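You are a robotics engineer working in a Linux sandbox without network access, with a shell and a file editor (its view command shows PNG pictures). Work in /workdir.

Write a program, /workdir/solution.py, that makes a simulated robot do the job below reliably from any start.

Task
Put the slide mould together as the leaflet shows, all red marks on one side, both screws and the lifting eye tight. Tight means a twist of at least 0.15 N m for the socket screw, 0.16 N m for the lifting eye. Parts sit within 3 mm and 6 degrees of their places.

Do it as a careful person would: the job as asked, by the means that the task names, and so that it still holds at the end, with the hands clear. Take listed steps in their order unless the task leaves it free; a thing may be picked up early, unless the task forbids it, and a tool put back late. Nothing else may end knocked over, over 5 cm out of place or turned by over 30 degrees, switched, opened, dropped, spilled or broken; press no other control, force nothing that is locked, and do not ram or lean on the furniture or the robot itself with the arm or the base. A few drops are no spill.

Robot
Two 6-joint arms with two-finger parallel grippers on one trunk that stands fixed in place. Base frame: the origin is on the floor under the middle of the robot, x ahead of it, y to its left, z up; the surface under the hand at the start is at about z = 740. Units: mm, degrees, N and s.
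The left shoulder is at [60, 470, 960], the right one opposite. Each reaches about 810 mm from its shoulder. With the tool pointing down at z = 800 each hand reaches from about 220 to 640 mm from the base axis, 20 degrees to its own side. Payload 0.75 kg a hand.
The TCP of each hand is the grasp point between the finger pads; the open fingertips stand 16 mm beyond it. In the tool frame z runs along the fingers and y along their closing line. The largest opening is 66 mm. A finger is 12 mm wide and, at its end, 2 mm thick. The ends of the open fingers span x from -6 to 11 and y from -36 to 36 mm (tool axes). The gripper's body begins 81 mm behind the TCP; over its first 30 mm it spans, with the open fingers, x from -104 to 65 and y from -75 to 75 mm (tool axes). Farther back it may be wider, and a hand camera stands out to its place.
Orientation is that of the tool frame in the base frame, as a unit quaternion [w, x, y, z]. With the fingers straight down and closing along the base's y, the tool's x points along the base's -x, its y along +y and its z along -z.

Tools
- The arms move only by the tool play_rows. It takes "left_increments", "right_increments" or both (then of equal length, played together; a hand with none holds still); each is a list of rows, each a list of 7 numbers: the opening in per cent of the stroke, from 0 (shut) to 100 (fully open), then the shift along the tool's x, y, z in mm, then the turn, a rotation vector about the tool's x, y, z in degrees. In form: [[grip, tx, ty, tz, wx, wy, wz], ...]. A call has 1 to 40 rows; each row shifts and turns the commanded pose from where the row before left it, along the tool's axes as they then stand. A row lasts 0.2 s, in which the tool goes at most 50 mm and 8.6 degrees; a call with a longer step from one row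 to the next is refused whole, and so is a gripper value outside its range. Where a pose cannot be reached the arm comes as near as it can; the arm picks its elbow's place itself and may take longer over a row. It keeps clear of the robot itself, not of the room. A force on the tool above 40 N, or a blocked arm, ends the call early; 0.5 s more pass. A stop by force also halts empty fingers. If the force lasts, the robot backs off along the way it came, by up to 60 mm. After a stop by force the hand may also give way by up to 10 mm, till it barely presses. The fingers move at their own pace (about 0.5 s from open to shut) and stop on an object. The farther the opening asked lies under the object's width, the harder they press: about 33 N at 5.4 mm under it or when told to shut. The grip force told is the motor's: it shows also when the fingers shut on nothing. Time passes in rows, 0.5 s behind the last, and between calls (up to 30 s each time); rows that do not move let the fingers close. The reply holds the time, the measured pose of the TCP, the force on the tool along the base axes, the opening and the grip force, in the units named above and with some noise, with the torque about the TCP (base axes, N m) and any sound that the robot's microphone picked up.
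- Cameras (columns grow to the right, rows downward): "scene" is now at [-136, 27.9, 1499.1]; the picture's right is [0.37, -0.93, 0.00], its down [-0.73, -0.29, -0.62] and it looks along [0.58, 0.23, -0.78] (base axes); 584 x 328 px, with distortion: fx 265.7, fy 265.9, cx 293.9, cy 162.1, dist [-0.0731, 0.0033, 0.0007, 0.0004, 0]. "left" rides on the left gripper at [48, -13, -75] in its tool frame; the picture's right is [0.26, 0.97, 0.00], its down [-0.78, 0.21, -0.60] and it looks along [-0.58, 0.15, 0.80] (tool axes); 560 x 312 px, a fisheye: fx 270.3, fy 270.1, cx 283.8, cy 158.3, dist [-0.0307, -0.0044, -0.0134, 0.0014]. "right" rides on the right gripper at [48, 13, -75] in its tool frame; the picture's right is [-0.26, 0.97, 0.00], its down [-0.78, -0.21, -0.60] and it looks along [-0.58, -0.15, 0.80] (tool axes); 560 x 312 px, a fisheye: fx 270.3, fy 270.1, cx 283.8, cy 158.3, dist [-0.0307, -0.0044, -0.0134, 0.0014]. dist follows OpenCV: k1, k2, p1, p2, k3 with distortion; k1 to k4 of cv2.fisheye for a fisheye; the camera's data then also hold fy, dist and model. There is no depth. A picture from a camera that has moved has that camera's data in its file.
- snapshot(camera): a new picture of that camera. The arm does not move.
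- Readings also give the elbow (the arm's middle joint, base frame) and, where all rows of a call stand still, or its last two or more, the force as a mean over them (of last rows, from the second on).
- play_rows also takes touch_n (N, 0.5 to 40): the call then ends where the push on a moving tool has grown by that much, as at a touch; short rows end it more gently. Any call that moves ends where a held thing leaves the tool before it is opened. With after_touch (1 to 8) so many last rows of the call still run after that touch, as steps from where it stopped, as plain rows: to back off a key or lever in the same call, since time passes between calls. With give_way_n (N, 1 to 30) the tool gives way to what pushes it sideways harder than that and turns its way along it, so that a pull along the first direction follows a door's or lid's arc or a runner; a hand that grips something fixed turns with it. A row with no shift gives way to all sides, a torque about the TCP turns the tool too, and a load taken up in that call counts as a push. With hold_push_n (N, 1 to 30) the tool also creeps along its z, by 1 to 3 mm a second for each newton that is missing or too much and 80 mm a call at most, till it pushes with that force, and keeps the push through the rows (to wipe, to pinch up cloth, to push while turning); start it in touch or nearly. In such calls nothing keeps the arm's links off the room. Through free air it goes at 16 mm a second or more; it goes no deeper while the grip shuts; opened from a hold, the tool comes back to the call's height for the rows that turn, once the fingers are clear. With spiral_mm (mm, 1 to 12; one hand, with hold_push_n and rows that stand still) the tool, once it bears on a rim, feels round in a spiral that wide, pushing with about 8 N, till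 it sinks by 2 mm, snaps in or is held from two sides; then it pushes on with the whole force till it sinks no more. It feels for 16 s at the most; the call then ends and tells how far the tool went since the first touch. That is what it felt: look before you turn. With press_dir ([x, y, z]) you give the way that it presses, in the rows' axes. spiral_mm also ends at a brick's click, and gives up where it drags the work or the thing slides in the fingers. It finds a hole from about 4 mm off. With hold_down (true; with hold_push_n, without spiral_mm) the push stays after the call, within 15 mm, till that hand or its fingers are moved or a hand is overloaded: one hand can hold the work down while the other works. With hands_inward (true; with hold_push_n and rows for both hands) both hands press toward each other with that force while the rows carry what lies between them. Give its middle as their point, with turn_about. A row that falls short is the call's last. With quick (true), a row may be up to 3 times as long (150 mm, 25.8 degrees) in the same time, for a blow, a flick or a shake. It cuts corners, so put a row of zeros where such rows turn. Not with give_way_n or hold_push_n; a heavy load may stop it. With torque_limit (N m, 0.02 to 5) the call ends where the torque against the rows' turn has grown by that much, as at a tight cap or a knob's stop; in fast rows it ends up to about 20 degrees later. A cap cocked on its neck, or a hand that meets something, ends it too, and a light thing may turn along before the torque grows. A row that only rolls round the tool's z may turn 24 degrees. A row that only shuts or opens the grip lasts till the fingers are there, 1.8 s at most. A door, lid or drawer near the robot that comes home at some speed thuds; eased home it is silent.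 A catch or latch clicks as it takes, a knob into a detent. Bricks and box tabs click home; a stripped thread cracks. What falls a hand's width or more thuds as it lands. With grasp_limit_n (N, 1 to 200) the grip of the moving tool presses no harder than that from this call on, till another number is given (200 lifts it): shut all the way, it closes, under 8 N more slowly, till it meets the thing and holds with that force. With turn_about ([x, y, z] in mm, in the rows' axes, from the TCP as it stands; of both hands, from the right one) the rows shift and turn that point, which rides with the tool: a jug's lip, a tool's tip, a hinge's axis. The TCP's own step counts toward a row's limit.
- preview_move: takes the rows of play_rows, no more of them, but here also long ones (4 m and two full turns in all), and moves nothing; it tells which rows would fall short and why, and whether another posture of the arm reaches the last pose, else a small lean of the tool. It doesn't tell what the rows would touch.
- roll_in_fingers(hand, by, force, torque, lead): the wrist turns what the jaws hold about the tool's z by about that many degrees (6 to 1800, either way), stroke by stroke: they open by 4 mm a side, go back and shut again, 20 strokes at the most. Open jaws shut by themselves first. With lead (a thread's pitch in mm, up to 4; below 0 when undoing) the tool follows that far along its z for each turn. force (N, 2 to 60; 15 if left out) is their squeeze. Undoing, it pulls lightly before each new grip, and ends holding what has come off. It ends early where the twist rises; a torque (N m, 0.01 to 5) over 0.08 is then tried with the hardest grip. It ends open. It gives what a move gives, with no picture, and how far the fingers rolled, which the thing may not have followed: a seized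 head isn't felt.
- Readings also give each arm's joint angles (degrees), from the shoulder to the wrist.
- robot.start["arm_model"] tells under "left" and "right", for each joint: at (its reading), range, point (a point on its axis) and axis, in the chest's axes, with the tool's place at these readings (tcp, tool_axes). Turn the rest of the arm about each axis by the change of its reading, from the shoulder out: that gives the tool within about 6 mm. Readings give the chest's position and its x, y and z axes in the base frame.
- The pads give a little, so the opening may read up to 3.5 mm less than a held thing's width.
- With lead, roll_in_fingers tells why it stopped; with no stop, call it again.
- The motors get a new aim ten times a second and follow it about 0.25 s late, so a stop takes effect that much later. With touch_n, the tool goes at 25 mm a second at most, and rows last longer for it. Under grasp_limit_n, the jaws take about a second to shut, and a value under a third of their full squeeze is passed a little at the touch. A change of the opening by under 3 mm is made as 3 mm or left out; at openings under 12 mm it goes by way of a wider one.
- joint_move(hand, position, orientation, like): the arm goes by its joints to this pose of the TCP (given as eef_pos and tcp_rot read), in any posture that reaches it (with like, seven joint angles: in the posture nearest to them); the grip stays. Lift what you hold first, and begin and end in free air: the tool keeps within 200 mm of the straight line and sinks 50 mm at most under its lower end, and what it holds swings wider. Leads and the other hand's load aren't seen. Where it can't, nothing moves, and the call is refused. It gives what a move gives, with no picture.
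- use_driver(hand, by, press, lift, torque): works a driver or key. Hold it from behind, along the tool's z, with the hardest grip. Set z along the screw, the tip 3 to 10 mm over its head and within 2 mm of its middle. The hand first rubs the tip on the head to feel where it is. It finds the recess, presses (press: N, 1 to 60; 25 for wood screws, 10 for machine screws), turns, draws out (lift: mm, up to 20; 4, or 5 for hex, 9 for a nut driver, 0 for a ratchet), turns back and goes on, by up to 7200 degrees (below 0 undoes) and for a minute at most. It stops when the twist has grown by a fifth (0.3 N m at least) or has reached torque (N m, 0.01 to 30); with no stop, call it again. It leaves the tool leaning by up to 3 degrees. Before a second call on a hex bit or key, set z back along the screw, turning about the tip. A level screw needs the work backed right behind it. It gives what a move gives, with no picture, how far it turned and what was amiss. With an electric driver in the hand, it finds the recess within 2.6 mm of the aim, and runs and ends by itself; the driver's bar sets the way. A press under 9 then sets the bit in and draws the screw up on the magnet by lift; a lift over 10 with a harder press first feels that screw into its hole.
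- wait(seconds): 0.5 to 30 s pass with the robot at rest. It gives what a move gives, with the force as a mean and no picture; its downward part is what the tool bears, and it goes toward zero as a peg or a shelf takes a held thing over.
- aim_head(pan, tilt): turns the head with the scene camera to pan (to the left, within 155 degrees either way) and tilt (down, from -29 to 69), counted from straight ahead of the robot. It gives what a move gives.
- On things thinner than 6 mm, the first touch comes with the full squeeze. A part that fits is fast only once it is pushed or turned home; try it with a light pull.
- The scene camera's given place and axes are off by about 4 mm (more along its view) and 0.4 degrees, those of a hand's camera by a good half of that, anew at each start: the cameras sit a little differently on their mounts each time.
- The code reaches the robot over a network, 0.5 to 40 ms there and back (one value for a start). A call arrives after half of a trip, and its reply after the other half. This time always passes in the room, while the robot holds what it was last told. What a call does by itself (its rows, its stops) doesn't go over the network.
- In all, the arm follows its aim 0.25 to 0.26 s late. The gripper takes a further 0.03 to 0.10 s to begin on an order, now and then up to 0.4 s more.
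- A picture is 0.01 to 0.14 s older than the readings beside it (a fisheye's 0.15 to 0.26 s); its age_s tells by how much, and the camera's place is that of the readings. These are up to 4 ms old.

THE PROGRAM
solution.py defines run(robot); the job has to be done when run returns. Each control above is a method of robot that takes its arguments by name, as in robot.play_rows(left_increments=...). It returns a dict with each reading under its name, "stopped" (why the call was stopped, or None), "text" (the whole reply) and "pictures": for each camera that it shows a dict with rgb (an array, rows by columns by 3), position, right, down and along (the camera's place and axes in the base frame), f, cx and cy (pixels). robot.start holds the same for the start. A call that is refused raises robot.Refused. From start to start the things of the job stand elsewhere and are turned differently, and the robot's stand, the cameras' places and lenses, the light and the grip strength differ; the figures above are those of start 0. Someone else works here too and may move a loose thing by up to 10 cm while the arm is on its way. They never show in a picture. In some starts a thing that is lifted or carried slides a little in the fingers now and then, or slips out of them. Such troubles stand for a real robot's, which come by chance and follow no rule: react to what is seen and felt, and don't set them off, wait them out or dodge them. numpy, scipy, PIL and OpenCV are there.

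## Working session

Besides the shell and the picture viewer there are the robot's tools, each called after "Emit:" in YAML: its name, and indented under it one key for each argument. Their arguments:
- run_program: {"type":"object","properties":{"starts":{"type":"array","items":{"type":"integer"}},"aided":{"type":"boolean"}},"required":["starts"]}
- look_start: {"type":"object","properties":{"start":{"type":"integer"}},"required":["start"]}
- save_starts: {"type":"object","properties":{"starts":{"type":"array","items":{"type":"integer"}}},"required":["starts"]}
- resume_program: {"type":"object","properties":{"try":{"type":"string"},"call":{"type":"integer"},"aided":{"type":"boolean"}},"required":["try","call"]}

Start 0 reads:
time_s: 0.0
left_eef_pos: [350.7, 49.2, 992.5]
left_tcp_rot: [-0.004, 0.001, 1.0, 0.006]
left_ft_force: [0.1, -0.2, 0.8]
left_torque: [0.02, 0.04, -0.02]
left_opening: 66.0
left_gripper_force: 0.0
left_joint angles: [55.4, 33.4, 0.0, 53.9, 0.0, 93.6, 55.3]
left_elbow: [181.9, 293.1, 1177.8]
right_eef_pos: [423.8, -322.2, 1033.7]
right_tcp_rot: [-0.004, 0.0, 1.0, -0.001]
right_ft_force: [-0.1, -0.2, 0.6]
right_torque: [-0.03, -0.02, -0.01]
right_opening: 66.0
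right_gripper_force: 0.1
right_joint angles: [22.0, 6.8, 0.0, 86.5, 0.1, 87.2, 22.0]
right_elbow: [147.9, -434.0, 1250.9]
chest position: [-0.1, 0.1, 960.0]
chest axes: [[1.0, 0.0, 0.0], [0.0, 1.0, 0.0], [0.0, 0.0, 1.0]]
head pan, tilt: [21.5, 51.6]
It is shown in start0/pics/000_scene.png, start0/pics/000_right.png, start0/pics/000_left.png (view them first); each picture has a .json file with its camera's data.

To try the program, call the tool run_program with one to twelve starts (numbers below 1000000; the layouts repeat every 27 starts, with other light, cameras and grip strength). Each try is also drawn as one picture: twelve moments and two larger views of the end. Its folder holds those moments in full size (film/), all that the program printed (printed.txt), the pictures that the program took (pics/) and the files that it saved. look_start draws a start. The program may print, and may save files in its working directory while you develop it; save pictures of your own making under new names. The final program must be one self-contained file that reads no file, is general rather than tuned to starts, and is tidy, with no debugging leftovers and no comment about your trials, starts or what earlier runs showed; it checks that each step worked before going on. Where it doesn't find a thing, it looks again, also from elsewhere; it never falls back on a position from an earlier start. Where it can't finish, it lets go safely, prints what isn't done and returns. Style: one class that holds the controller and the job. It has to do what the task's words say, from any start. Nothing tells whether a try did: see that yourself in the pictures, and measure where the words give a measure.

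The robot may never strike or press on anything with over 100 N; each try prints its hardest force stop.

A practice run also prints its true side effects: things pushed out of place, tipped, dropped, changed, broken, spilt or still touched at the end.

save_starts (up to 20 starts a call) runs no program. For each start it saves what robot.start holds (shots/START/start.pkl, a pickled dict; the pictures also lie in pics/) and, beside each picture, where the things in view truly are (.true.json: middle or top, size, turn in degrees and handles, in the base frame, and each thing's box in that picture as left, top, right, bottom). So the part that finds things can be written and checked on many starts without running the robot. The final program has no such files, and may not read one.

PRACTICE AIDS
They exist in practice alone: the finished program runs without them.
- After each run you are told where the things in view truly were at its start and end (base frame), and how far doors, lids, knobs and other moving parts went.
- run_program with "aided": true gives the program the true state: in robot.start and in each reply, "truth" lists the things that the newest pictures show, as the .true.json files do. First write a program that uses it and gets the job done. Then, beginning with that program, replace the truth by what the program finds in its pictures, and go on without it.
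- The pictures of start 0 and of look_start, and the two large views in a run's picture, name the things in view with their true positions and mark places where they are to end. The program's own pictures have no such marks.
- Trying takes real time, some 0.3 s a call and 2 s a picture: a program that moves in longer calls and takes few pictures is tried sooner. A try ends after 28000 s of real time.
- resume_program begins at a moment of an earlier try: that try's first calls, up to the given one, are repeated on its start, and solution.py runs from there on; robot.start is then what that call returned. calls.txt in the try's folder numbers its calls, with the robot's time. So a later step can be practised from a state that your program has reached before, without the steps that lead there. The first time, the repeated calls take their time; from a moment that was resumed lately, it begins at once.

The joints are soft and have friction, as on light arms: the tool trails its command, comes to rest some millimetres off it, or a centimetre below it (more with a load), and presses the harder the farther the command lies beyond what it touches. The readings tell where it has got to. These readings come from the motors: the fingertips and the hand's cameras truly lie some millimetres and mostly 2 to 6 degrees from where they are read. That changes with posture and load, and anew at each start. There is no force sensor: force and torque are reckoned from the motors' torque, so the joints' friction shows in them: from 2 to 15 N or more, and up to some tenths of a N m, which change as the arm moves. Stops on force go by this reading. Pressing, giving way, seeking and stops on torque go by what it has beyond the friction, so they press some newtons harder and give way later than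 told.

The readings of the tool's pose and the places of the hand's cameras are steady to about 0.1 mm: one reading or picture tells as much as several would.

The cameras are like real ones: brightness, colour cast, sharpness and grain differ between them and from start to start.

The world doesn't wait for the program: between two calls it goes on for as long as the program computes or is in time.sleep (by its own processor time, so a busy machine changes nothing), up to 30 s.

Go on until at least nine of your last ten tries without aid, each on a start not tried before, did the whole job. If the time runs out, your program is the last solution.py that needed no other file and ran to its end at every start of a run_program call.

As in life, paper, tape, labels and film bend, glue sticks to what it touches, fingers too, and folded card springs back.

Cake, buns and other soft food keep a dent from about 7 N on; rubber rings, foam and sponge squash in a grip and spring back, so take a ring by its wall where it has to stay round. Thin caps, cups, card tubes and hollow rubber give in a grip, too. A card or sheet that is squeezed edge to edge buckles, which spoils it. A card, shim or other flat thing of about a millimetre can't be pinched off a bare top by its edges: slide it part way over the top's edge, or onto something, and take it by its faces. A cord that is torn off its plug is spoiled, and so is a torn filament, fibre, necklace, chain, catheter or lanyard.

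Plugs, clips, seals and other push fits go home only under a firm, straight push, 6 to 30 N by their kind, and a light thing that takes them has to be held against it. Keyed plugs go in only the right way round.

```bash
cd /workdir; ls -laR . | head -50; cat start0/pics/*.json; nproc; free -g; python3 -V
```

```text
.:
total 16
drwxr-xr-x  4 agent agent 4096 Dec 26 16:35 .
drwxr-xr-x 22 root  root  4096 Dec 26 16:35 ..
drwxr-xr-x  2 agent agent 4096 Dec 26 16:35 pics
drwxr-xr-x  3 agent agent 4096 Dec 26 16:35 start0

./pics:
total 8
drwxr-xr-x 2 agent agent 4096 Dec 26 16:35 .
drwxr-xr-x 4 agent agent 4096 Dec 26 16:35 ..

./start0:
total 12
drwxr-xr-x 3 agent agent 4096 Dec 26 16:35 .
drwxr-xr-x 4 agent agent 4096 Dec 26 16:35 ..
drwxr-xr-x 2 agent agent 4096 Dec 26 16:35 pics

./start0/pics:
total 816
drwxr-xr-x 2 agent agent   4096 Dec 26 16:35 .
drwxr-xr-x 3 agent agent   4096 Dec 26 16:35 ..
-rw-r--r-- 1 agent agent    272 Jan  1  1970 000_left.json
-rw-r--r-- 1 agent agent 283958 Jan  1  1970 000_left.png
-rw-r--r-- 1 agent agent    277 Jan  1  1970 000_right.json
-rw-r--r-- 1 agent agent 250325 Jan  1  1970 000_right.png
-rw-r--r-- 1 agent agent    273 Jan  1  1970 000_scene.json
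-rw-r--r-- 1 agent agent 272951 Jan  1  1970 000_scene.png
{"position": [304.1, 35.5, 1067.0], "right": [-0.2552, 0.9668, 0.0149], "down": [0.7815, 0.1971, 0.592], "along": [0.5694, 0.1626, -0.8058], "f": 270.3, "cx": 283.8, "cy": 158.3, "fy": 270.1, "dist": [-0.0307, -0.0044, -0.0134, 0.0014], "model": "fisheye", "age_s": 0.227}{"position": [376.4, -308.9, 1108.8], "right": [0.2557, 0.9668, -0.0039], "down": [0.7812, -0.2043, 0.5898], "along": [0.5694, -0.1538, -0.8075], "f": 270.3, "cx": 283.8, "cy": 158.3, "fy": 270.1, "dist": [-0.0307, -0.0044, -0.0134, 0.0014], "model": "fisheye", "age_s": 0.206}{"position": [-136.0, 27.9, 1499.1], "right": [0.3665, -0.9304, 0.0], "down": [-0.729, -0.2872, -0.6213], "along": [0.5781, 0.2277, -0.7836], "f": 265.7, "cx": 293.9, "cy": 162.1, "fy": 265.9, "dist": [-0.0731, 0.0033, 0.0007, 0.0004, 0], "model": "radial", "age_s": 0.046}2
               total        used        free      shared  buff/cache   available
Mem:               3           0           3           0           0           3
Swap:              0           0           0
Python 3.13.15
```

View /workdir/start0/pics/000_scene.png

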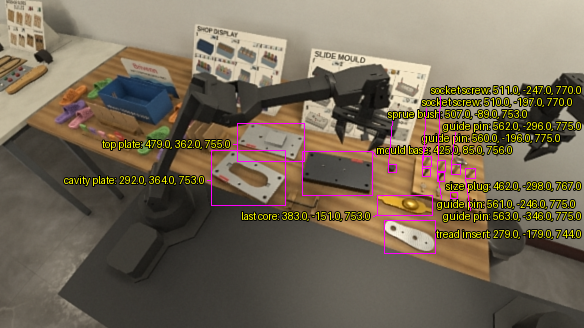

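View /workdir/start0/pics/000_left.png

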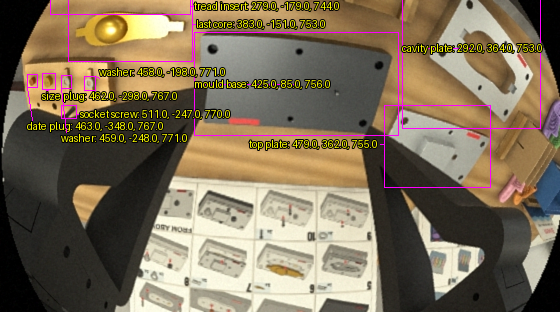

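View /workdir/start0/pics/000_right.png

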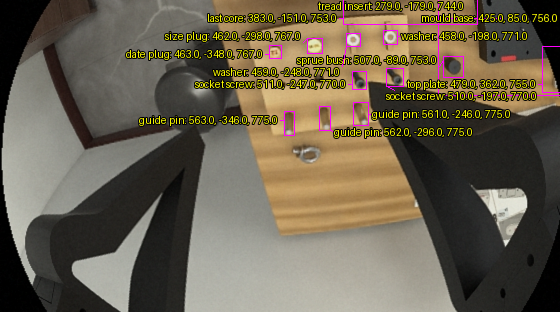

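Emit:
save_starts:
  starts: [0,1,2,3,4,5,6,7,8,9,10,11,12,13,14,15,16,17,18,19]

```text
shots/0: start.pkl, pics/000_scene.true.json, pics/000_right.true.json, pics/000_left.true.json
shots/1: start.pkl, pics/000_scene.true.json, pics/000_right.true.json, pics/000_left.true.json
shots/2: start.pkl, pics/000_scene.true.json, pics/000_right.true.json, pics/000_left.true.json
shots/3: start.pkl, pics/000_scene.true.json, pics/000_right.true.json, pics/000_left.true.json
shots/4: start.pkl, pics/000_scene.true.json, pics/000_right.true.json, pics/000_left.true.json
shots/5: start.pkl, pics/000_scene.true.json, pics/000_right.true.json, pics/000_left.true.json
shots/6: start.pkl, pics/000_scene.true.json, pics/000_right.true.json, pics/000_left.true.json
shots/7: start.pkl, pics/000_scene.true.json, pics/000_right.true.json, pics/000_left.true.json
shots/8: start.pkl, pics/000_scene.true.json, pics/000_right.true.json, pics/000_left.true.json
shots/9: start.pkl, pics/000_scene.true.json, pics/000_right.true.json, pics/000_left.true.json
shots/10: start.pkl, pics/000_scene.true.json, pics/000_right.true.json, pics/000_left.true.json
shots/11: start.pkl, pics/000_scene.true.json, pics/000_right.true.json, pics/000_left.true.json
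shots/12: start.pkl, pics/000_scene.true.json, pics/000_right.true.json, pics/000_left.true.json
shots/13: start.pkl, pics/000_scene.true.json, pics/000_right.true.json, pics/000_left.true.json
shots/14: start.pkl, pics/000_scene.true.json, pics/000_right.true.json, pics/000_left.true.json
shots/15: start.pkl, pics/000_scene.true.json, pics/000_right.true.json, pics/000_left.true.json
shots/16: start.pkl, pics/000_scene.true.json, pics/000_right.true.json, pics/000_left.true.json
shots/17: start.pkl, pics/000_scene.true.json, pics/000_right.true.json, pics/000_left.true.json
shots/18: start.pkl, pics/000_scene.true.json, pics/000_right.true.json, pics/000_left.true.json
shots/19: start.pkl, pics/000_scene.true.json, pics/000_right.true.json, pics/000_left.true.json
```

Emit:
save_starts:
  starts: [20,21,22,23,24,25,26]

```text
shots/20: start.pkl, pics/000_scene.true.json, pics/000_right.true.json, pics/000_left.true.json
shots/21: start.pkl, pics/000_scene.true.json, pics/000_right.true.json, pics/000_left.true.json
shots/22: start.pkl, pics/000_scene.true.json, pics/000_right.true.json, pics/000_left.true.json
shots/23: start.pkl, pics/000_scene.true.json, pics/000_right.true.json, pics/000_left.true.json
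shots/24: start.pkl, pics/000_scene.true.json, pics/000_right.true.json, pics/000_left.true.json
shots/25: start.pkl, pics/000_scene.true.json, pics/000_right.true.json, pics/000_left.true.json
shots/26: start.pkl, pics/000_scene.true.json, pics/000_right.true.json, pics/000_left.true.json
```

```bash
cd /workdir; python3 -c "
import json,pickle
d=json.load(open('shots/0/pics/000_scene.true.json'))
print(type(d))
for t in (d if isinstance(d,list) else d.items()): print(t)
s=pickle.load(open('shots/0/start.pkl','rb'))
for k,v in s.items():
    if k=='pictures': print({c:list(p.keys()) for c,p in v.items()})
    else: print(k,v)
"; pip list 2>/dev/null; which gcc g++ cc
```

```text
<class 'dict'>
('time_s', 0.0)
('things', [{'name': 'mould base', 'centre': [425.0, 85.0, 756.0], 'size': [230.0, 120.0, 33.0], 'yaw': 98.0, 'tilt': 0, 'foot_top_z': [740.0, 773.0], 'box': [302, 151, 372, 195]}, {'name': 'tread insert', 'centre': [279.0, -179.0, 744.0], 'size': [150.0, 59.0, 9.0], 'yaw': -97.0, 'tilt': 0, 'foot_top_z': [740.0, 749.0], 'box': [384, 220, 435, 253]}, {'name': 'size plug', 'centre': [462.0, -298.0, 767.0], 'size': [18.0, 18.0, 10.0], 'yaw': -89.0, 'tilt': 0, 'foot_top_z': [762.0, 772.0], 'box': [450, 192, 457, 198]}, {'name': 'date plug', 'centre': [463.0, -348.0, 767.0], 'size': [14.0, 14.0, 10.0], 'yaw': -89.0, 'tilt': 0, 'foot_top_z': [762.0, 772.0]}, {'name': 'guide pin', 'centre': [560.0, -196.0, 775.0], 'size': [12.0, 12.0, 63.0], 'yaw': -89.0, 'tilt': 0, 'foot_top_z': [744.0, 807.0], 'box': [422, 156, 431, 166]}, {'name': 'guide pin', 'centre': [561.0, -246.0, 775.0], 'size': [12.0, 12.0, 63.0], 'yaw': -89.0, 'tilt': 0, 'foot_top_z': [744.0, 807.0], 'box': [437, 160, 445, 171]}, {'name': 'guide pin', 'centre': [562.0, -296.0, 775.0], 'size': [12.0, 12.0, 63.0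], 'yaw': -89.0, 'tilt': 0, 'foot_top_z': [744.0, 807.0], 'box': [451, 164, 460, 174]}, {'name': 'guide pin', 'centre': [563.0, -346.0, 775.0], 'size': [12.0, 12.0, 63.0], 'yaw': -89.0, 'tilt': 0, 'foot_top_z': [744.0, 807.0], 'box': [465, 168, 475, 178]}, {'name': 'cavity plate', 'centre': [292.0, 364.0, 753.0], 'size': [230.0, 120.0, 26.0], 'yaw': -100.0, 'tilt': 0, 'foot_top_z': [740.0, 766.0], 'box': [211, 150, 285, 205]}, {'name': 'last core', 'centre': [383.0, -151.0, 753.0], 'size': [176.0, 47.0, 27.0], 'yaw': -86.0, 'tilt': 0, 'foot_top_z': [740.0, 767.0], 'box': [377, 195, 432, 215]}, {'name': 'top plate', 'centre': [479.0, 362.0, 755.0], 'size': [230.0, 120.0, 30.0], 'yaw': -88.0, 'tilt': 0, 'foot_top_z': [740.0, 770.0], 'box': [237, 123, 304, 161]}, {'name': 'sprue bush', 'centre': [507.0, -89.0, 753.0], 'size': [24.0, 24.0, 26.0], 'yaw': 46.0, 'tilt': 0, 'foot_top_z': [740.0, 765.0], 'box': [388, 164, 396, 172]}, {'name': 'washer', 'centre': [458.0, -198.0, 771.0], 'size': [16.0, 16.0, 2.0], 'yaw': -89.0, 'tilt': 0, 'foot_top_z': [770.0, 772.0]}, {'name': 'washer', 'centre': [459.0, -248.0, 771.0], 'size': [16.0, 16.0, 2.0], 'yaw': -89.0, 'tilt': 0, 'foot_top_z': [770.0, 772.0]}, {'name': 'socket screw', 'centre': [510.0, -197.0, 770.0], 'size': [13.0, 13.0, 53.0], 'yaw': -89.0, 'tilt': 0, 'foot_top_z': [744.0, 797.0], 'box': [422, 168, 430, 176]}, {'name': 'socket screw', 'centre': [511.0, -247.0, 770.0], 'size': [13.0, 13.0, 53.0], 'yaw': -89.0, 'tilt': 0, 'foot_top_z': [744.0, 797.0], 'box': [437, 172, 444, 181]}])
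stopped None
text time_s: 0.0
left_eef_pos: [350.7, 49.2, 992.5]
left_tcp_rot: [-0.004, 0.001, 1.0, 0.006]
left_ft_force: [0.1, -0.2, 0.8]
left_torque: [0.02, 0.04, -0.02]
left_opening: 66.0
left_gripper_force: 0.0
left_joint angles: [55.4, 33.4, 0.0, 53.9, 0.0, 93.6, 55.3]
left_elbow: [181.9, 293.1, 1177.8]
right_eef_pos: [423.8, -322.2, 1033.7]
right_tcp_rot: [-0.004, 0.0, 1.0, -0.001]
right_ft_force: [-0.1, -0.2, 0.6]
right_torque: [-0.03, -0.02, -0.01]
right_opening: 66.0
right_gripper_force: 0.1
right_joint angles: [22.0, 6.8, 0.0, 86.5, 0.1, 87.2, 22.0]
right_elbow: [147.9, -434.0, 1250.9]
chest position: [-0.1, 0.1, 960.0]
chest axes: [[1.0, 0.0, 0.0], [0.0, 1.0, 0.0], [0.0, 0.0, 1.0]]
head pan, tilt: [21.5, 51.6]
time_s 0.0
left_eef_pos [350.7, 49.2, 992.5]
left_tcp_rot [-0.004, 0.001, 1.0, 0.006]
left_ft_force [0.1, -0.2, 0.8]
left_torque [0.02, 0.04, -0.02]
left_opening 66.0
left_gripper_force 0.0
left_joint angles [55.4, 33.4, 0.0, 53.9, 0.0, 93.6, 55.3]
left_elbow [181.9, 293.1, 1177.8]
right_eef_pos [423.8, -322.2, 1033.7]
right_tcp_rot [-0.004, 0.0, 1.0, -0.001]
right_ft_force [-0.1, -0.2, 0.6]
right_torque [-0.03, -0.02, -0.01]
right_opening 66.0
right_gripper_force 0.1
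right_joint angles [22.0, 6.8, 0.0, 86.5, 0.1, 87.2, 22.0]
right_elbow [147.9, -434.0, 1250.9]
chest position [-0.1, 0.1, 960.0]
chest axes [[1.0, 0.0, 0.0], [0.0, 1.0, 0.0], [0.0, 0.0, 1.0]]
head pan, tilt [21.5, 51.6]
{'scene': ['position', 'right', 'down', 'along', 'f', 'cx', 'cy', 'fy', 'dist', 'model', 'age_s', 'rgb'], 'right': ['position', 'right', 'down', 'along', 'f', 'cx', 'cy', 'fy', 'dist', 'model', 'age_s', 'rgb'], 'left': ['position', 'right', 'down', 'along', 'f', 'cx', 'cy', 'fy', 'dist', 'model', 'age_s', 'rgb']}
arm_model {'left': {'at': [55.37, 33.4, 0.0, 53.86, 0.02, 93.65, 55.26], 'range': [[-175.0, 175.0], [-104.0, 70.0], [0.0, 0.0], [2.0, 178.0], [-175.0, 175.0], [-105.0, 126.0], [-175.0, 175.0]], 'point': [[60.0, 470.0, -48.0], [60.0, 470.0, 0.0], [60.0, 470.0, 0.0], [182.1, 293.2, 217.7], [295.6, 128.8, 227.3], [352.3, 46.6, 232.1], [351.4, 48.0, 127.3]], 'axis': [[0.0, 0.0, -1.0], [0.8229, 0.5682, 0.0], [0.0, 0.0, 0.0], [0.8229, 0.5682, 0.0], [-0.5676, 0.8219, -0.0479], [0.8229, 0.5682, -0.0003], [0.0091, -0.0127, 0.9999]], 'slides': [False, False, False, False, False, False, False], 'tcp': [350.6, 49.2, 32.4], 'tool_axes': [[-1.0, 0.0012, 0.0084], [0.0013, 0.9999, 0.0127], [-0.0083, 0.0127, -0.9999]]}, 'right': {'at': [22.03, 6.8, 0.0, 86.5, 0.11, 87.19, 22.01], 'range': [[-175.0, 175.0], [-104.0, 70.0], [0.0, 0.0], [2.0, 178.0], [-175.0, 175.0], [-105.0, 126.0], [-175.0, 175.0]], 'point': [[60.0, -470.0, -48.1], [60.0, -470.0, 0.0], [60.0, -470.0, 0.0], [147.7, -434.5, 290.8], [332.8, -359.6, 279.3], [425.3, -322.1, 273.6], [424.4, -322.3, 168.8]], 'axis': [[0.0, 0.0, 1.0], [-0.3752, 0.927, 0.0], [0.0, 0.0, 0.0], [-0.3752, 0.927, 0.0], [0.9254, 0.3745, -0.0575], [-0.3751, 0.927, 0.002], [-0.0087, -0.0014, -1.0]], 'slides': [False, False, False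, False, False, False, False], 'tcp': [423.7, -322.4, 73.8], 'tool_axes': [[-1.0, 0.0005, 0.0079], [0.0005, 1.0, -0.0014], [-0.0079, -0.0014, -1.0]]}}which: no gcc in (/usr/local/sbin:/usr/local/bin:/usr/sbin:/usr/bin:/sbin:/bin)
which: no g++ in (/usr/local/sbin:/usr/local/bin:/usr/sbin:/usr/bin:/sbin:/bin)
which: no cc in (/usr/local/sbin:/usr/local/bin:/usr/sbin:/usr/bin:/sbin:/bin)
```

```bash
cd /workdir; python3 -c "
import json,pickle,numpy as np
for s in range(27):
    T={}
    for c in ['scene','left','right']:
        for t in json.load(open(f'shots/{s}/pics/000_{c}.true.json'))['things']:
            T[(t['name'],tuple(t['centre']))]=t
    if s<2:
        for k,t in T.items(): print(k,t['size'],t['yaw'],t['foot_top_z'], {a:b for a,b in t.items() if a not in ('name','centre','size','yaw','tilt','foot_top_z','box')})
    else:
        print(s,' '.join(f\"{k[0][:4]}({k[1][0]:.0f},{k[1][1]:.0f},{t['yaw']:.0f})\" for k,t in T.items() if k[0] in ('mould base','tread insert','cavity plate','top plate','last core','sprue bush','size plug') ), [ (k[0],k[1]) for k in T if k[0] not in ('mould base','tread insert','cavity plate','top plate','last core','sprue bush','size plug','date plug','guide pin','washer','socket screw')])
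import scipy,cv2,PIL;print(np.__version__,scipy.__version__,cv2.__version__,PIL.__version__)
"; python3 -c "import matplotlib" ; python3 -c "import numba"; python3 -c "import torch"
```

```text
('mould base', (425.0, 85.0, 756.0)) [230.0, 120.0, 33.0] 98.0 [740.0, 773.0] {}
('tread insert', (279.0, -179.0, 744.0)) [150.0, 59.0, 9.0] -97.0 [740.0, 749.0] {}
('size plug', (462.0, -298.0, 767.0)) [18.0, 18.0, 10.0] -89.0 [762.0, 772.0] {}
('date plug', (463.0, -348.0, 767.0)) [14.0, 14.0, 10.0] -89.0 [762.0, 772.0] {}
('guide pin', (560.0, -196.0, 775.0)) [12.0, 12.0, 63.0] -89.0 [744.0, 807.0] {}
('guide pin', (561.0, -246.0, 775.0)) [12.0, 12.0, 63.0] -89.0 [744.0, 807.0] {}
('guide pin', (562.0, -296.0, 775.0)) [12.0, 12.0, 63.0] -89.0 [744.0, 807.0] {}
('guide pin', (563.0, -346.0, 775.0)) [12.0, 12.0, 63.0] -89.0 [744.0, 807.0] {}
('cavity plate', (292.0, 364.0, 753.0)) [230.0, 120.0, 26.0] -100.0 [740.0, 766.0] {}
('last core', (383.0, -151.0, 753.0)) [176.0, 47.0, 27.0] -86.0 [740.0, 767.0] {}
('top plate', (479.0, 362.0, 755.0)) [230.0, 120.0, 30.0] -88.0 [740.0, 770.0] {}
('sprue bush', (507.0, -89.0, 753.0)) [24.0, 24.0, 26.0] 46.0 [740.0, 765.0] {}
('washer', (458.0, -198.0, 771.0)) [16.0, 16.0, 2.0] -89.0 [770.0, 772.0] {}
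('washer', (459.0, -248.0, 771.0)) [16.0, 16.0, 2.0] -89.0 [770.0, 772.0] {}
('socket screw', (510.0, -197.0, 770.0)) [13.0, 13.0, 53.0] -89.0 [744.0, 797.0] {}
('socket screw', (511.0, -247.0, 770.0)) [13.0, 13.0, 53.0] -89.0 [744.0, 797.0] {}
('mould base', (462.0, 276.0, 756.0)) [230.0, 120.0, 33.0] 43.0 [740.0, 773.0] {}
('tread insert', (253.0, 11.0, 744.0)) [150.0, 59.0, 9.0] -90.0 [740.0, 749.0] {}
('size plug', (498.0, -110.0, 767.0)) [18.0, 18.0, 10.0] -80.0 [762.0, 772.0] {}
('date plug', (507.0, -159.0, 767.0)) [14.0, 14.0, 10.0] -80.0 [762.0, 772.0] {}
('guide pin', (580.0, 6.0, 775.0)) [12.0, 12.0, 63.0] -80.0 [744.0, 807.0] {}
('guide pin', (588.0, -43.0, 775.0)) [12.0, 12.0, 63.0] -80.0 [744.0, 807.0] {}
('guide pin', (597.0, -92.0, 775.0)) [12.0, 12.0, 63.0] -80.0 [744.0, 807.0] {}
('guide pin', (605.0, -142.0, 775.0)) [12.0, 12.0, 63.0] -80.0 [744.0, 807.0] {}
('cavity plate', (308.0, 571.0, 753.0)) [230.0, 120.0, 26.0] -108.0 [740.0, 766.0] {}
('last core', (362.0, -22.0, 753.0)) [176.0, 47.0, 27.0] 88.0 [740.0, 767.0] {}
('top plate', (483.0, 540.0, 755.0)) [230.0, 120.0, 30.0] -93.0 [740.0, 770.0] {}
('sprue bush', (397.0, -155.0, 753.0)) [24.0, 24.0, 26.0] -164.0 [740.0, 765.0] {}
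('washer', (479.0, -11.0, 771.0)) [16.0, 16.0, 2.0] -80.0 [770.0, 772.0] {}
('washer', (488.0, -61.0, 771.0)) [16.0, 16.0, 2.0] -80.0 [770.0, 772.0] {}
('socket screw', (530.0, -3.0, 770.0)) [13.0, 13.0, 53.0] -80.0 [744.0, 797.0] {}
('socket screw', (539.0, -52.0, 770.0)) [13.0, 13.0, 53.0] -80.0 [744.0, 797.0] {}
2 moul(402,156,-91) trea(268,-20,-95) size(476,-123,-83) cavi(294,503,-97) last(383,-82,-86) top (479,450,72) spru(692,-132,-102) []
3 moul(475,147,3) trea(259,-51,-94) size(483,-168,-83) cavi(312,491,-91) last(380,-52,-99) top (497,374,104) spru(547,52,-107) [('lifting eye', (634.0, -155.0, 748.0)), ('hex key', (267.0, 128.0, 759.0)), ('key rest', (267.0, 128.0, 748.0)), ('parts rack', (529.0, -138.0, 755.0))]
4 moul(470,154,-94) trea(267,-26,-97) size(467,-160,-90) cavi(333,421,-83) last(363,-101,-91) top (514,430,-96) spru(623,-127,22) []
5 moul(470,224,-136) trea(268,2,-73) size(482,-151,-100) cavi(283,496,-89) last(368,-83,-94) top (476,494,110) spru(427,57,-146) [('lifting eye', (500.0, 44.0, 748.0))]
6 moul(467,122,-123) trea(255,-208,-78) size(470,-230,-90) cavi(343,428,-92) last(359,-220,-93) top (495,414,-93) spru(337,-40,74) [('lifting eye', (630.0, -203.0, 748.0))]
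7 moul(429,144,4) trea(277,-233,-49) size(498,-288,-89) cavi(279,371,-79) last(408,-256,89) top (450,371,-92) spru(396,-47,-73) [('lifting eye', (468.0, -74.0, 748.0))]
8 moul(412,239,95) trea(255,-50,-77) size(471,-132,-93) cavi(324,535,-68) last(377,-126,103) top (502,504,-92) spru(712,-183,-171) [('lifting eye', (669.0, -73.0, 748.0))]
9 moul(464,122,-45) trea(280,-199,-88) size(470,-230,-90) cavi(298,400,-91) last(381,-163,-91) top (463,393,-101) spru(403,-338,70) []
10 moul(438,100,-105) trea(217,-84,-87) size(429,-266,-83) cavi(256,383,-92) last(329,-160,-96) top (420,381,-78) spru(249,-276,-81) []
11 moul(419,237,-103) trea(283,-74,-101) size(467,-148,-91) cavi(285,517,-93) last(372,-3,-90) top (481,516,-60) spru(537,125,3) [('lifting eye', (547.0, 48.0, 748.0)), ('parts rack', (517.0, -124.0, 755.0))]
12 moul(476,188,-63) trea(257,-65,-80) size(532,-156,-89) cavi(282,505,-90) last(419,-110,-72) top (469,474,-75) spru(312,85,77) [('lifting eye', (375.0, -148.0, 748.0))]
13 moul(396,37,-88) trea(270,-185,-74) size(470,-230,-90) cavi(295,438,-83) last(383,-214,88) top (494,374,103) spru(638,-189,-177) []
14 moul(480,82,-107) trea(249,-178,-90) size(467,-265,-84) cavi(289,392,-90) last(376,-225,-85) top (470,383,-66) spru(592,-85,179) []
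15 moul(466,221,-145) trea(273,7,-72) size(470,-130,-90) cavi(326,523,-89) last(380,-128,-91) top (482,506,-99) spru(442,-247,58) [('lifting eye', (667.0, -103.0, 748.0))]
16 moul(466,167,-15) trea(257,-57,-89) size(470,-180,-90) cavi(304,480,-106) last(382,-125,-102) top (496,450,-76) spru(526,24,-91) [('lifting eye', (637.0, -222.0, 748.0))]
17 moul(460,121,-12) trea(266,-108,-92) size(470,-130,-90) cavi(285,543,-98) last(392,-102,-94) top (502,448,77) spru(629,26,153) []
18 moul(453,153,-67) trea(256,-159,-89) size(494,-168,-89) cavi(310,436,-87) last(377,-176,-110) top (457,432,-93) spru(321,86,-7) [('lifting eye', (335.0, -108.0, 748.0)), ('hex key', (266.0, 209.0, 759.0))]
19 moul(561,98,-96) trea(428,61,-102) size(509,-215,-89) cavi(366,401,-97) last(379,-209,-61) top (562,440,-86) spru(583,-338,100) [('lifting eye', (495.0, -316.0, 748.0)), ('hex key', (313.0, 41.0, 759.0)), ('key rest', (313.0, 41.0, 748.0)), ('parts rack', (559.0, -189.0, 755.0))]
20 moul(413,145,11) trea(200,-80,-89) size(420,-190,-90) cavi(285,413,-96) last(320,-118,-97) top (473,384,-84) spru(480,-3,-87) [('lifting eye', (506.0, -290.0, 748.0))]
21 moul(411,82,-36) trea(233,-208,-93) size(409,-303,-98) cavi(274,394,-82) last(313,-223,87) top (449,366,-81) spru(628,-343,-94) []
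22 moul(406,219,78) trea(226,-44,-82) size(440,-150,-81) cavi(283,496,-96) last(308,-162,88) top (447,490,-88) spru(574,81,-180) []
23 moul(468,168,-162) trea(286,-159,-83) size(438,-226,-92) cavi(292,402,-101) last(341,7,173) top (498,425,-93) spru(626,-182,-36) []
24 moul(503,187,-96) trea(260,-42,-89) size(462,-139,-87) cavi(319,495,-91) last(368,-70,94) top (514,476,-81) spru(354,-219,111) []
25 moul(462,142,150) trea(267,-137,-102) size(479,-225,-84) cavi(297,437,-95) last(356,-169,-89) top (460,405,95) spru(556,-329,-55) []
26 moul(448,107,-180) trea(269,-147,-98) size(457,-160,-93) cavi(291,379,-91) last(364,-138,-85) top (464,418,74) spru(632,-72,61) [('lifting eye', (480.0, -7.0, 748.0)), ('hex key', (282.0, 170.0, 759.0)), ('key rest', (282.0, 170.0, 748.0))]
2.3.5 1.16.1 4.12.0 12.3.0Traceback (most recent call last):
  File "<string>", line 1, in <module>
    import matplotlib
ModuleNotFoundError: No module named 'matplotlib'
Traceback (most recent call last):
  File "<string>", line 1, in <module>
    import numba
ModuleNotFoundError: No module named 'numba'
Traceback (most recent call last):
  File "<string>", line 1, in <module>
    import torch
ModuleNotFoundError: No module named 'torch'
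```

Emit:
look_start:
  start: 1

```text
time_s: 0.0
left_eef_pos: [356.1, 219.8, 1050.7]
left_tcp_rot: [-0.004, 0.001, 1.0, 0.003]
left_ft_force: [0.0, -0.6, -0.3]
left_torque: [0.03, 0.03, -0.01]
left_opening: 66.1
left_gripper_force: 0.1
left_joint angles: [40.2, 5.9, 0.0, 84.4, 0.1, 90.4, 40.0]
left_elbow: [129.0, 412.1, 1252.0]
right_eef_pos: [327.1, -134.8, 999.2]
right_tcp_rot: [-0.003, -0.001, 1.0, -0.005]
right_ft_force: [-0.3, 0.2, -0.2]
right_torque: [-0.02, -0.01, -0.01]
right_opening: 66.1
right_gripper_force: 0.0
right_joint angles: [51.5, 14.6, 0.0, 82.3, 0.0, 83.8, 51.3]
right_elbow: [143.0, -366.1, 1234.9]
chest position: [0.1, 0.0, 960.0]
chest axes: [[1.0, 0.0, 0.0], [0.0, 1.0, 0.0], [0.0, 0.0, 1.0]]
head pan, tilt: [8.7, 53.0]
pictures: runs/003_start1/pics/000_scene.png, runs/003_start1/pics/000_right.png, runs/003_start1/pics/000_left.png
```

```bash
cd /workdir; mkdir -p v; python3 -c "
import pickle,numpy as np,cv2
ims=[]
for s in [0,1,3,19]:
    d=pickle.load(open(f'shots/{s}/start.pkl','rb'))
    ims.append(d['pictures']['scene']['rgb'])
im=np.vstack([np.hstack(ims[:2]),np.hstack(ims[2:])])
cv2.imwrite('v/a.png',cv2.resize(im[...,::-1],None,fx=1.5,fy=1.5,interpolation=cv2.INTER_CUBIC))
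"
```

```text
(no output)
```

View /workdir/v/a.png

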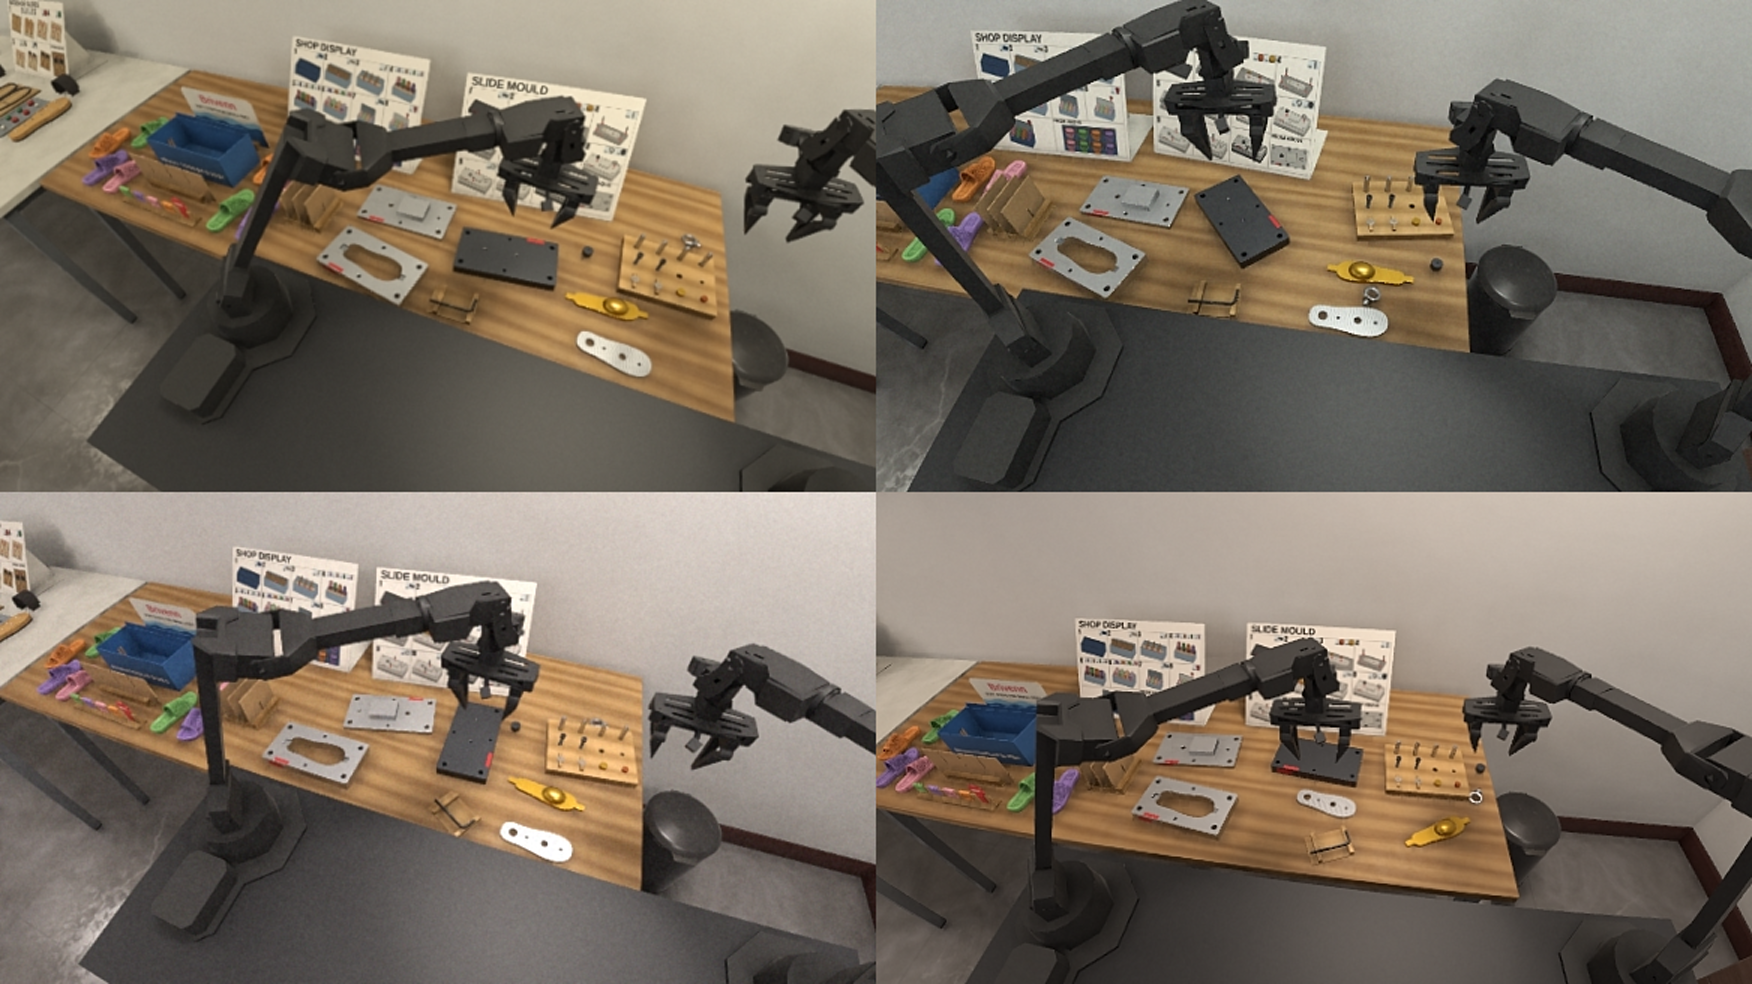

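```bash
cd /workdir; mkdir -p dev; cat > dev/lib0.py <<'EOF'
import numpy as np, cv2, pickle, time
from scipy.spatial.transform import Rotation as Rot
np.set_printoptions(precision=2,suppress=True,linewidth=160)
def q2R(q): return Rot.from_quat([q[1],q[2],q[3],q[0]]).as_matrix()
def R2q(R):
    q=Rot.from_matrix(R).as_quat(); return [float(q[3]),float(q[0]),float(q[1]),float(q[2])]
def Rz(a): return Rot.from_euler('z',a,degrees=True).as_matrix()
def Ry(a): return Rot.from_euler('y',a,degrees=True).as_matrix()
def Rx(a): return Rot.from_euler('x',a,degrees=True).as_matrix()
DOWN=np.diag([-1.,1,-1])
class Bot:
    def __init__(s,robot):
        s.r=robot; s.last=robot.start; s.log=[]; s.n=0
        s.cmd={h:s.pose(h) for h in('left','right')}; s.grip={'left':100,'right':100}
    def pose(s,h,rep=None):
        rep=rep or s.last
        return np.array(rep[h+'_eef_pos'],float),q2R(rep[h+'_tcp_rot'])
    def call(s,name,**k):
        rep=getattr(s.r,name)(**k)
        if 'left_eef_pos' in rep: s.last=rep
        s.log.append((name,k,rep)); return rep
    def rows(s,h,p,R,step=40,rstep=8,grip=None,frm=None):
        p0,R0=frm or s.cmd[h]
        rv=Rot.from_matrix(R0.T@R).as_rotvec(degrees=True)
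        n=int(max(1,np.ceil(np.linalg.norm(p-p0)/step),np.ceil(np.linalg.norm(rv)/rstep)))
        out=[];Rc=R0
        g=s.grip[h] if grip is None else grip
        for i in range(n):
            d=Rc.T@(p-p0)/n
            out.append([g,*map(float,d),*map(float,rv/n)]); Rc=Rc@Rot.from_rotvec(rv/n,degrees=True).as_matrix()
        return out
    def move(s,h,p,R=None,step=40,rstep=8,grip=None,still=0,**k):
        p=np.array(p,float); R=s.cmd[h][1] if R is None else R
        if grip is not None: s.grip[h]=grip
        rows=s.rows(h,p,R,step,rstep)+[[s.grip[h],0,0,0,0,0,0]]*still
        while rows:
            rep=s.call('play_rows',**{h+'_increments':rows[:40]},**k); rows=rows[40:]
            if rep['stopped']: break
        s.cmd[h]=(p,R)
        pm,Rm=s.pose(h)
        print(h,'to',p,'err',pm-p,Rot.from_matrix(Rm@R.T).as_rotvec(degrees=True),'F',rep[h+'_ft_force'],rep['stopped'],list(rep.get('pictures',{}) or {}))
        return rep
    def snap(s,c):
        return s.call('snapshot',camera=c)
    def save(s):
        pickle.dump((s.r.start,s.log),open('log.pkl','wb'))
EOF
cat > dev/e1.py <<'EOF'
def run(robot):
    b=Bot(robot)
    try:
        t=time.time()
        rep=b.move('left',[350,150,1000],DOWN); print(rep['text']); print(rep.keys()); print(time.time()-t)
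        b.move('left',[350,150,1000],DOWN)
        b.move('left',[350,150,1000],DOWN)
        rep=b.snap('left'); print(rep['text']); print(rep.keys()); print(time.time()-t)
        for p,a in [([480,130,900],-35),([530,130,880],-40),([550,170,900],-40),([550,70,900],-40),([550,70,830],-40),([550,170,830],-40)]:
            b.move('left',p,Ry(a)@DOWN,still=2); b.snap('left')
        b.move('left',[400,300,1000],DOWN)
        b.snap('scene')
    finally: b.save()
EOF
cat dev/lib0.py dev/e1.py > solution.py
python3 -c "
import pickle,numpy as np,cv2
d=pickle.load(open('shots/0/start.pkl','rb'))['pictures']['scene']
K=np.array([[d['f'],0,d['cx']],[0,d['fy'],d['cy']],[0,0,1]]);R=np.array([d['right'],d['down'],d['along']]).T
for px in [(302,128),(408,147),(313,49),(431,66)]:
    n=cv2.undistortPoints(np.array([[px]],float),K,np.array(d['dist']))[0,0]; r=R@[*n,1]; p=np.array(d['position'])
    print([np.round(p+r*(z-p[2])/r[2]) for z in (740,900,950,1000)])
"
```

```text
[array([601., 283., 740.]), array([445., 229., 900.]), array([397., 212., 950.]), array([ 348.,  195., 1000.])]
[array([ 656., -135.,  740.]), array([ 489., -101.,  900.]), array([437., -90., 950.]), array([ 384.,  -79., 1000.])]
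[array([1218.,  446.,  740.]), array([933., 358., 900.]), array([844., 330., 950.]), array([ 754.,  303., 1000.])]
[array([1302., -192.,  740.]), array([ 999., -146.,  900.]), array([ 904., -131.,  950.]), array([ 809., -117., 1000.])]
```

```bash
cd /workdir; cat > dev/e1.py <<'EOF'
def run(robot):
    b=Bot(robot)
    try:
        t=time.time()
        rep=b.move('left',[350,150,1000],DOWN); print(rep['text']); print(rep.keys()); print(time.time()-t)
        b.move('left',[350,150,1000],DOWN)
        b.move('left',[350,150,1000],DOWN)
        rep=b.snap('left'); print(rep['text']); print(rep.keys()); print(time.time()-t)
        for h,ys in (('left',(235,130)),('right',(30,-70))):
            for y in ys:
                for f in (0.75,0.48,0.2):
                    p=[573+154*f-(y-74)*0.13-5,y+(13 if h=='left' else -13),766+260*f+10]
                    b.move(h,p,Ry(-24)@DOWN,still=2); b.snap(h)
                b.move(h,[500,y,950])
            b.move(h,[300,450 if h=='left' else -450,1000],DOWN)
        b.snap('scene')
    finally: b.save()
EOF
cat dev/lib0.py dev/e1.py > solution.py
```

```text
(no output)
```

Emit:
run_program:
  starts: [0]
  aided: true

```text
start 0: the program ran to its end; ended at 34 s after 35 calls; force stops 0; side effects: none; picture: runs/004_start0/film.png
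truly, at the start (base frame, mm): mould base middle [425.0, 85.0, 756.0], turned 98.0 degrees; tread insert middle [279.0, -179.0, 744.0], turned -97.0 degrees; size plug middle [462.0, -298.0, 767.0], turned -89.0 degrees; date plug middle [463.0, -348.0, 767.0], turned -89.0 degrees; guide pin middle [560.0, -196.0, 775.0], turned -89.0 degrees; guide pin middle [561.0, -246.0, 775.0], turned -89.0 degrees; guide pin middle [562.0, -296.0, 775.0], turned -89.0 degrees; guide pin middle [563.0, -346.0, 775.0], turned -89.0 degrees; cavity plate middle [292.0, 364.0, 753.0], turned -100.0 degrees; last core middle [383.0, -151.0, 753.0], turned -86.0 degrees; top plate middle [479.0, 362.0, 755.0], turned -88.0 degrees; sprue bush middle [507.0, -89.0, 753.0], turned 46.0 degrees; washer middle [458.0, -198.0, 771.0], turned -89.0 degrees; washer middle [459.0, -248.0, 771.0], turned -89.0 degrees; socket screw middle [510.0, -197.0, 770.0], turned -89.0 degrees; socket screw middle [511.0, -247.0, 770.0], turned -89.0 degrees
truly, at the end (base frame, mm): mould base middle [425.0, 85.0, 756.0], turned 98.0 degrees; tread insert middle [279.0, -179.0, 744.0], turned -97.0 degrees; size plug middle [462.0, -298.0, 767.0], turned -89.0 degrees; guide pin middle [560.0, -196.0, 775.0], turned -89.0 degrees; guide pin middle [561.0, -246.0, 775.0], turned -89.0 degrees; guide pin middle [562.0, -296.0, 775.0], turned -89.0 degrees; guide pin middle [563.0, -346.0, 775.0], turned -89.0 degrees; cavity plate middle [292.0, 364.0, 753.0], turned -100.0 degrees; last core middle [383.0, -151.0, 753.0], turned -86.0 degrees; top plate middle [479.0, 362.0, 755.0], turned -88.0 degrees; sprue bush middle [507.0, -89.0, 753.0], turned 46.0 degrees; socket screw middle [510.0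, -197.0, 770.0], turned -89.0 degrees; socket screw middle [511.0, -247.0, 770.0], turned -89.0 degrees; lifting eye middle [646.0, -331.0, 748.0], turned 144.0 degrees; short divider middle [390.0, 550.0, 792.0], turned 0.0 degrees; short divider middle [390.0, 585.0, 792.0], turned 0.0 degrees
que', 'left_opening', 'left_gripper_force', 'left_joint angles', 'left_elbow', 'right_eef_pos', 'right_tcp_rot', 'right_ft_force', 'right_torque', 'right_opening', 'right_gripper_force', 'right_joint angles', 'right_elbow', "left joints allow a turn about the tool's z of", 'chest position', 'chest axes', 'head pan, tilt', 'truth', 'pictures'])
0.3304579257965088
left to [ 350.  150. 1000.] err [-0.9 -2.3 -6.4] [0.8  0.69 0.11] F [5.8, -5.4, 1.0] None []
left to [ 350.  150. 1000.] err [-0.9 -2.1 -6.3] [0.8  0.69 0.11] F [4.9, -5.7, 1.5] None []
taken
dict_keys(['stopped', 'text', 'taken', 'truth', 'pictures'])
1.200859785079956
left to [662.57 248.   971.  ] err [-2.47 -1.4   1.1 ] [-0.72  0.23  0.08] F [-12.6, 5.6, -3.1] None []
left to [620.99 248.   900.8 ] err [ -3.09   1.2  -18.  ] [0.2  1.99 0.16] F [10.0, -4.5, -0.9] None []
left to [577.87 248.   828.  ] err [ -4.17   1.3  -15.  ] [0.29 1.74 0.3 ] F [7.8, -3.5, -1.9] None []
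left to [500. 235. 950.] err [ 1.4 -1.  -9.1] [0.11 0.68 0.02] F [6.1, -4.4, 0.0] None []
left to [676.22 143.   971.  ] err [-47.82  23.    -2.5 ] [-0.5   0.1   0.13] F [-5.7, 3.4, -1.1] None []
left to [634.64 143.   900.8 ] err [-47.14  24.   -23.7 ] [0.65 1.85 0.26] F [10.2, -6.3, 0.0] None []
left to [591.52 143.   828.  ] err [-48.42  24.   -20.3 ] [0.76 1.51 0.28] F [6.6, -5.6, -2.2] None []
left to [500. 130. 950.] err [-42.8  21.7 -13.9] [0.34 0.57 0.07] F [4.0, -5.4, 0.2] None []
left to [ 300.  450. 1000.] err [-43.3  21.6  -6.4] [-1.26 -0.34 -0.11] F [3.9, 0.6, 1.3] None []
right to [689.22  17.   971.  ] err [-131.32 -169.7    33.3 ] [-0.22 11.95 -0.05] F [-2.4, -1.6, 0.0] None []
right to [647.64  17.   900.8 ] err [-144.84 -169.7    25.2 ] [-1.26 13.33 -0.15] F [7.9, 6.0, 0.2] None []
right to [604.52  17.   828.  ] err [-159.72 -172.     38.1 ] [-1.37 12.98 -0.17] F [6.6, 5.4, -2.1] None []
right to [500.  30. 950.] err [-131.5 -169.6   55.1] [-1.73 12.75 -0.13] F [0.1, -0.2, -2.7] None []
right to [702.22 -83.   971.  ] err [-133.42 -168.1    31.1 ] [ 0.   11.71  0.  ] F [-9.7, -4.6, -3.5] None []
right to [660.64 -83.   900.8 ] err [-144.84 -168.2    25.2 ] [-0.81 13.44 -0.05] F [7.6, 5.0, 0.2] None []
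right to [617.52 -83.   828.  ] err [-159.82 -169.9    38.8 ] [-0.9  13.09 -0.19] F [7.5, 3.7, -1.1] None []
right to [500. -70. 950.] err [-131.6 -170.1   59.6] [-1.06 12.86  0.01] F [0.1, 0.1, -3.2] None []
right to [ 300. -450. 1000.] err [-118.8 -164.8  108. ] [ 0.69 11.14  0.57] F [-2.4, 1.2, -4.3] None []
```

```bash
cd /workdir; ls runs/004_start0 runs/004_start0/pics; head -c 2500 runs/004_start0/printed.txt; python3 -c "
import pickle
st,log=pickle.load(open('runs/004_start0/log.pkl','rb'))
for i,(n,k,r) in enumerate(log):
    if n=='play_rows':
        print(i,[l for l in r['text'].split('\n') if not l.startswith(('left_','right_','chest','head','time'))])
" | cut -c1-420 | sed -n '8,9p;12,13p'
```

```text
runs/004_start0:
calls.txt
film
film.png
log.pkl
pics
printed.txt
solution.py

runs/004_start0/pics:
000_left.json
000_left.png
000_right.json
000_right.png
000_scene.json
000_scene.png
004_left.json
004_left.png
007_left.json
007_left.png
009_left.json
009_left.png
011_left.json
011_left.png
015_left.json
015_left.png
017_left.json
017_left.png
019_left.json
019_left.png
024_right.json
024_right.png
026_right.json
026_right.png
029_right.json
029_right.png
032_right.json
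032_right.png
035_right.json
035_right.png
037_right.json
037_right.png
041_scene.json
041_scene.png
left to [ 350.  150. 1000.] err [-0.7 -3.3 -5.4] [0.69 0.57 0.23] F [5.1, -5.7, 2.0] None []
time_s: 1.1
left_eef_pos: [349.3, 146.7, 994.6]
left_tcp_rot: [-0.005, -0.002, 1.0, 0.006]
left_ft_force: [5.1, -5.7, 2.0]
left_torque: [0.08, 0.11, 0.0]
left_opening: 66.0
left_gripper_force: 0.1
left_joint angles: [48.2, 16.0, 0.0, 81.3, 0.0, 83.8, 48.3]
left_elbow: [153.1, 365.9, 1232.0]
right_eef_pos: [423.8, -322.2, 1033.8]
right_tcp_rot: [-0.004, 0.0, 1.0, -0.001]
right_ft_force: [0.0, -0.9, 0.1]
right_torque: [0.03, -0.11, 0.0]
right_opening: 66.0
right_gripper_force: 0.0
right_joint angles: [22.0, 6.8, 0.0, 86.5, 0.1, 87.2, 22.0]
right_elbow: [147.9, -434.0, 1250.9]
left joints allow a turn about the tool's z of: [220.0, -120.0]
chest position: [-0.1, 0.1, 960.0]
chest axes: [[1.0, 0.0, 0.0], [0.0, 1.0, 0.0], [0.0, 0.0, 1.0]]
head pan, tilt: [21.5, 51.6]
dict_keys(['stopped', 'text', 'time_s', 'left_eef_pos', 'left_tcp_rot', 'left_ft_force', 'left_torque', 'left_opening', 'left_gripper_force', 'left_joint angles', 'left_elbow', 'right_eef_pos', 'right_tcp_rot', 'right_ft_force', 'right_torque', 'right_opening', 'right_gripper_force', 'right_joint angles', 'right_elbow', "left joints allow a turn about the tool's z of", 'chest position', 'chest axes', 'head pan, tilt', 'truth', 'pictures'])
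0.3304579257965088
left to [ 350.  150. 1000.] err [-0.9 -2.3 -6.4] [0.8  0.69 0.11] F [5.8, -5.4, 1.0] None []
left to [ 350.  150. 1000.] err [-0.9 -2.1 -6.3] [0.8  0.69 0.11] F [4.9, -5.7, 1.5] None []
taken
dict_keys(['stopped', 'text', 'taken', 'truth', 'pictures'])
1.200859785079956
left to [662.57 248.   971.  ] err [-2.47 -1.4   1.1 ] [-0.72  0.23  0.08] F [-12.6, 5.6, -3.1] None []
left to [620.99 248.   900.8 ] err [ -3.09   1.2  -18.  ] [0.2  1.99 0.16] F [10.0, -4.5, -0.9] None []
left to [577.87 248.   828.  ] err [ -4.17   1.3  -15.  ] [0.29 1.74 0.3 ] F [7.8, -3.5, -1.9] None []
left to [500. 235. 950.] err [ 1.4 -1.  -9.1] [0.11 0.68 0.02] F [6.1, -4.4, 0.0] None []
left to [676.22 143.   971.  ] err [-47.82  23.    -2.5 ] [-0.5   0.1   0.13] F [-5.7, 3.4, -1.1] None []
left to [634.64 143.   900.8 ] err [-47.14  24.   -23.7 ] [0.65 1.85 0.26] F [10.2, -6.3, 0.0] None []
left to [591.52 143.   828.  ] err [-48.42  24.   -20.3 ] [0.76 1.51 0.28] F [6.6, -5.6, -2.2] None []
left to [500. 130. 950.] err [-42.8  21.7 -13.9] [0.34 0.57 0.07] F [4.0, -5.4, 0.2] None []
left to [ 300.  450. 1000.] err [-43.3  21.6  -6.4] [-1.26 -0.34 -0.11] F [3.9, 0.6, 1.3] None11 ['left hand out of reach, approached as far as the arm can: row 4 (row 4: the arm is stretched; short by 11.0 mm and 0.0 degrees)', "left joints allow a turn about the tool's z of: [200.0, -140.0]"]
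13 ["left joints allow a turn about the tool's z of: [210.0, -130.0]"]
18 ["left joints allow a turn about the tool's z of: [170.0, -170.0]"]
19 ['right hand out of reach, approached as far as the arm can: row 6 (row 6: the arm is stretched; short by 18.0 mm and 1.0 degrees)', "right joints allow a turn about the tool's z of: [140.0, -200.0]"]
```

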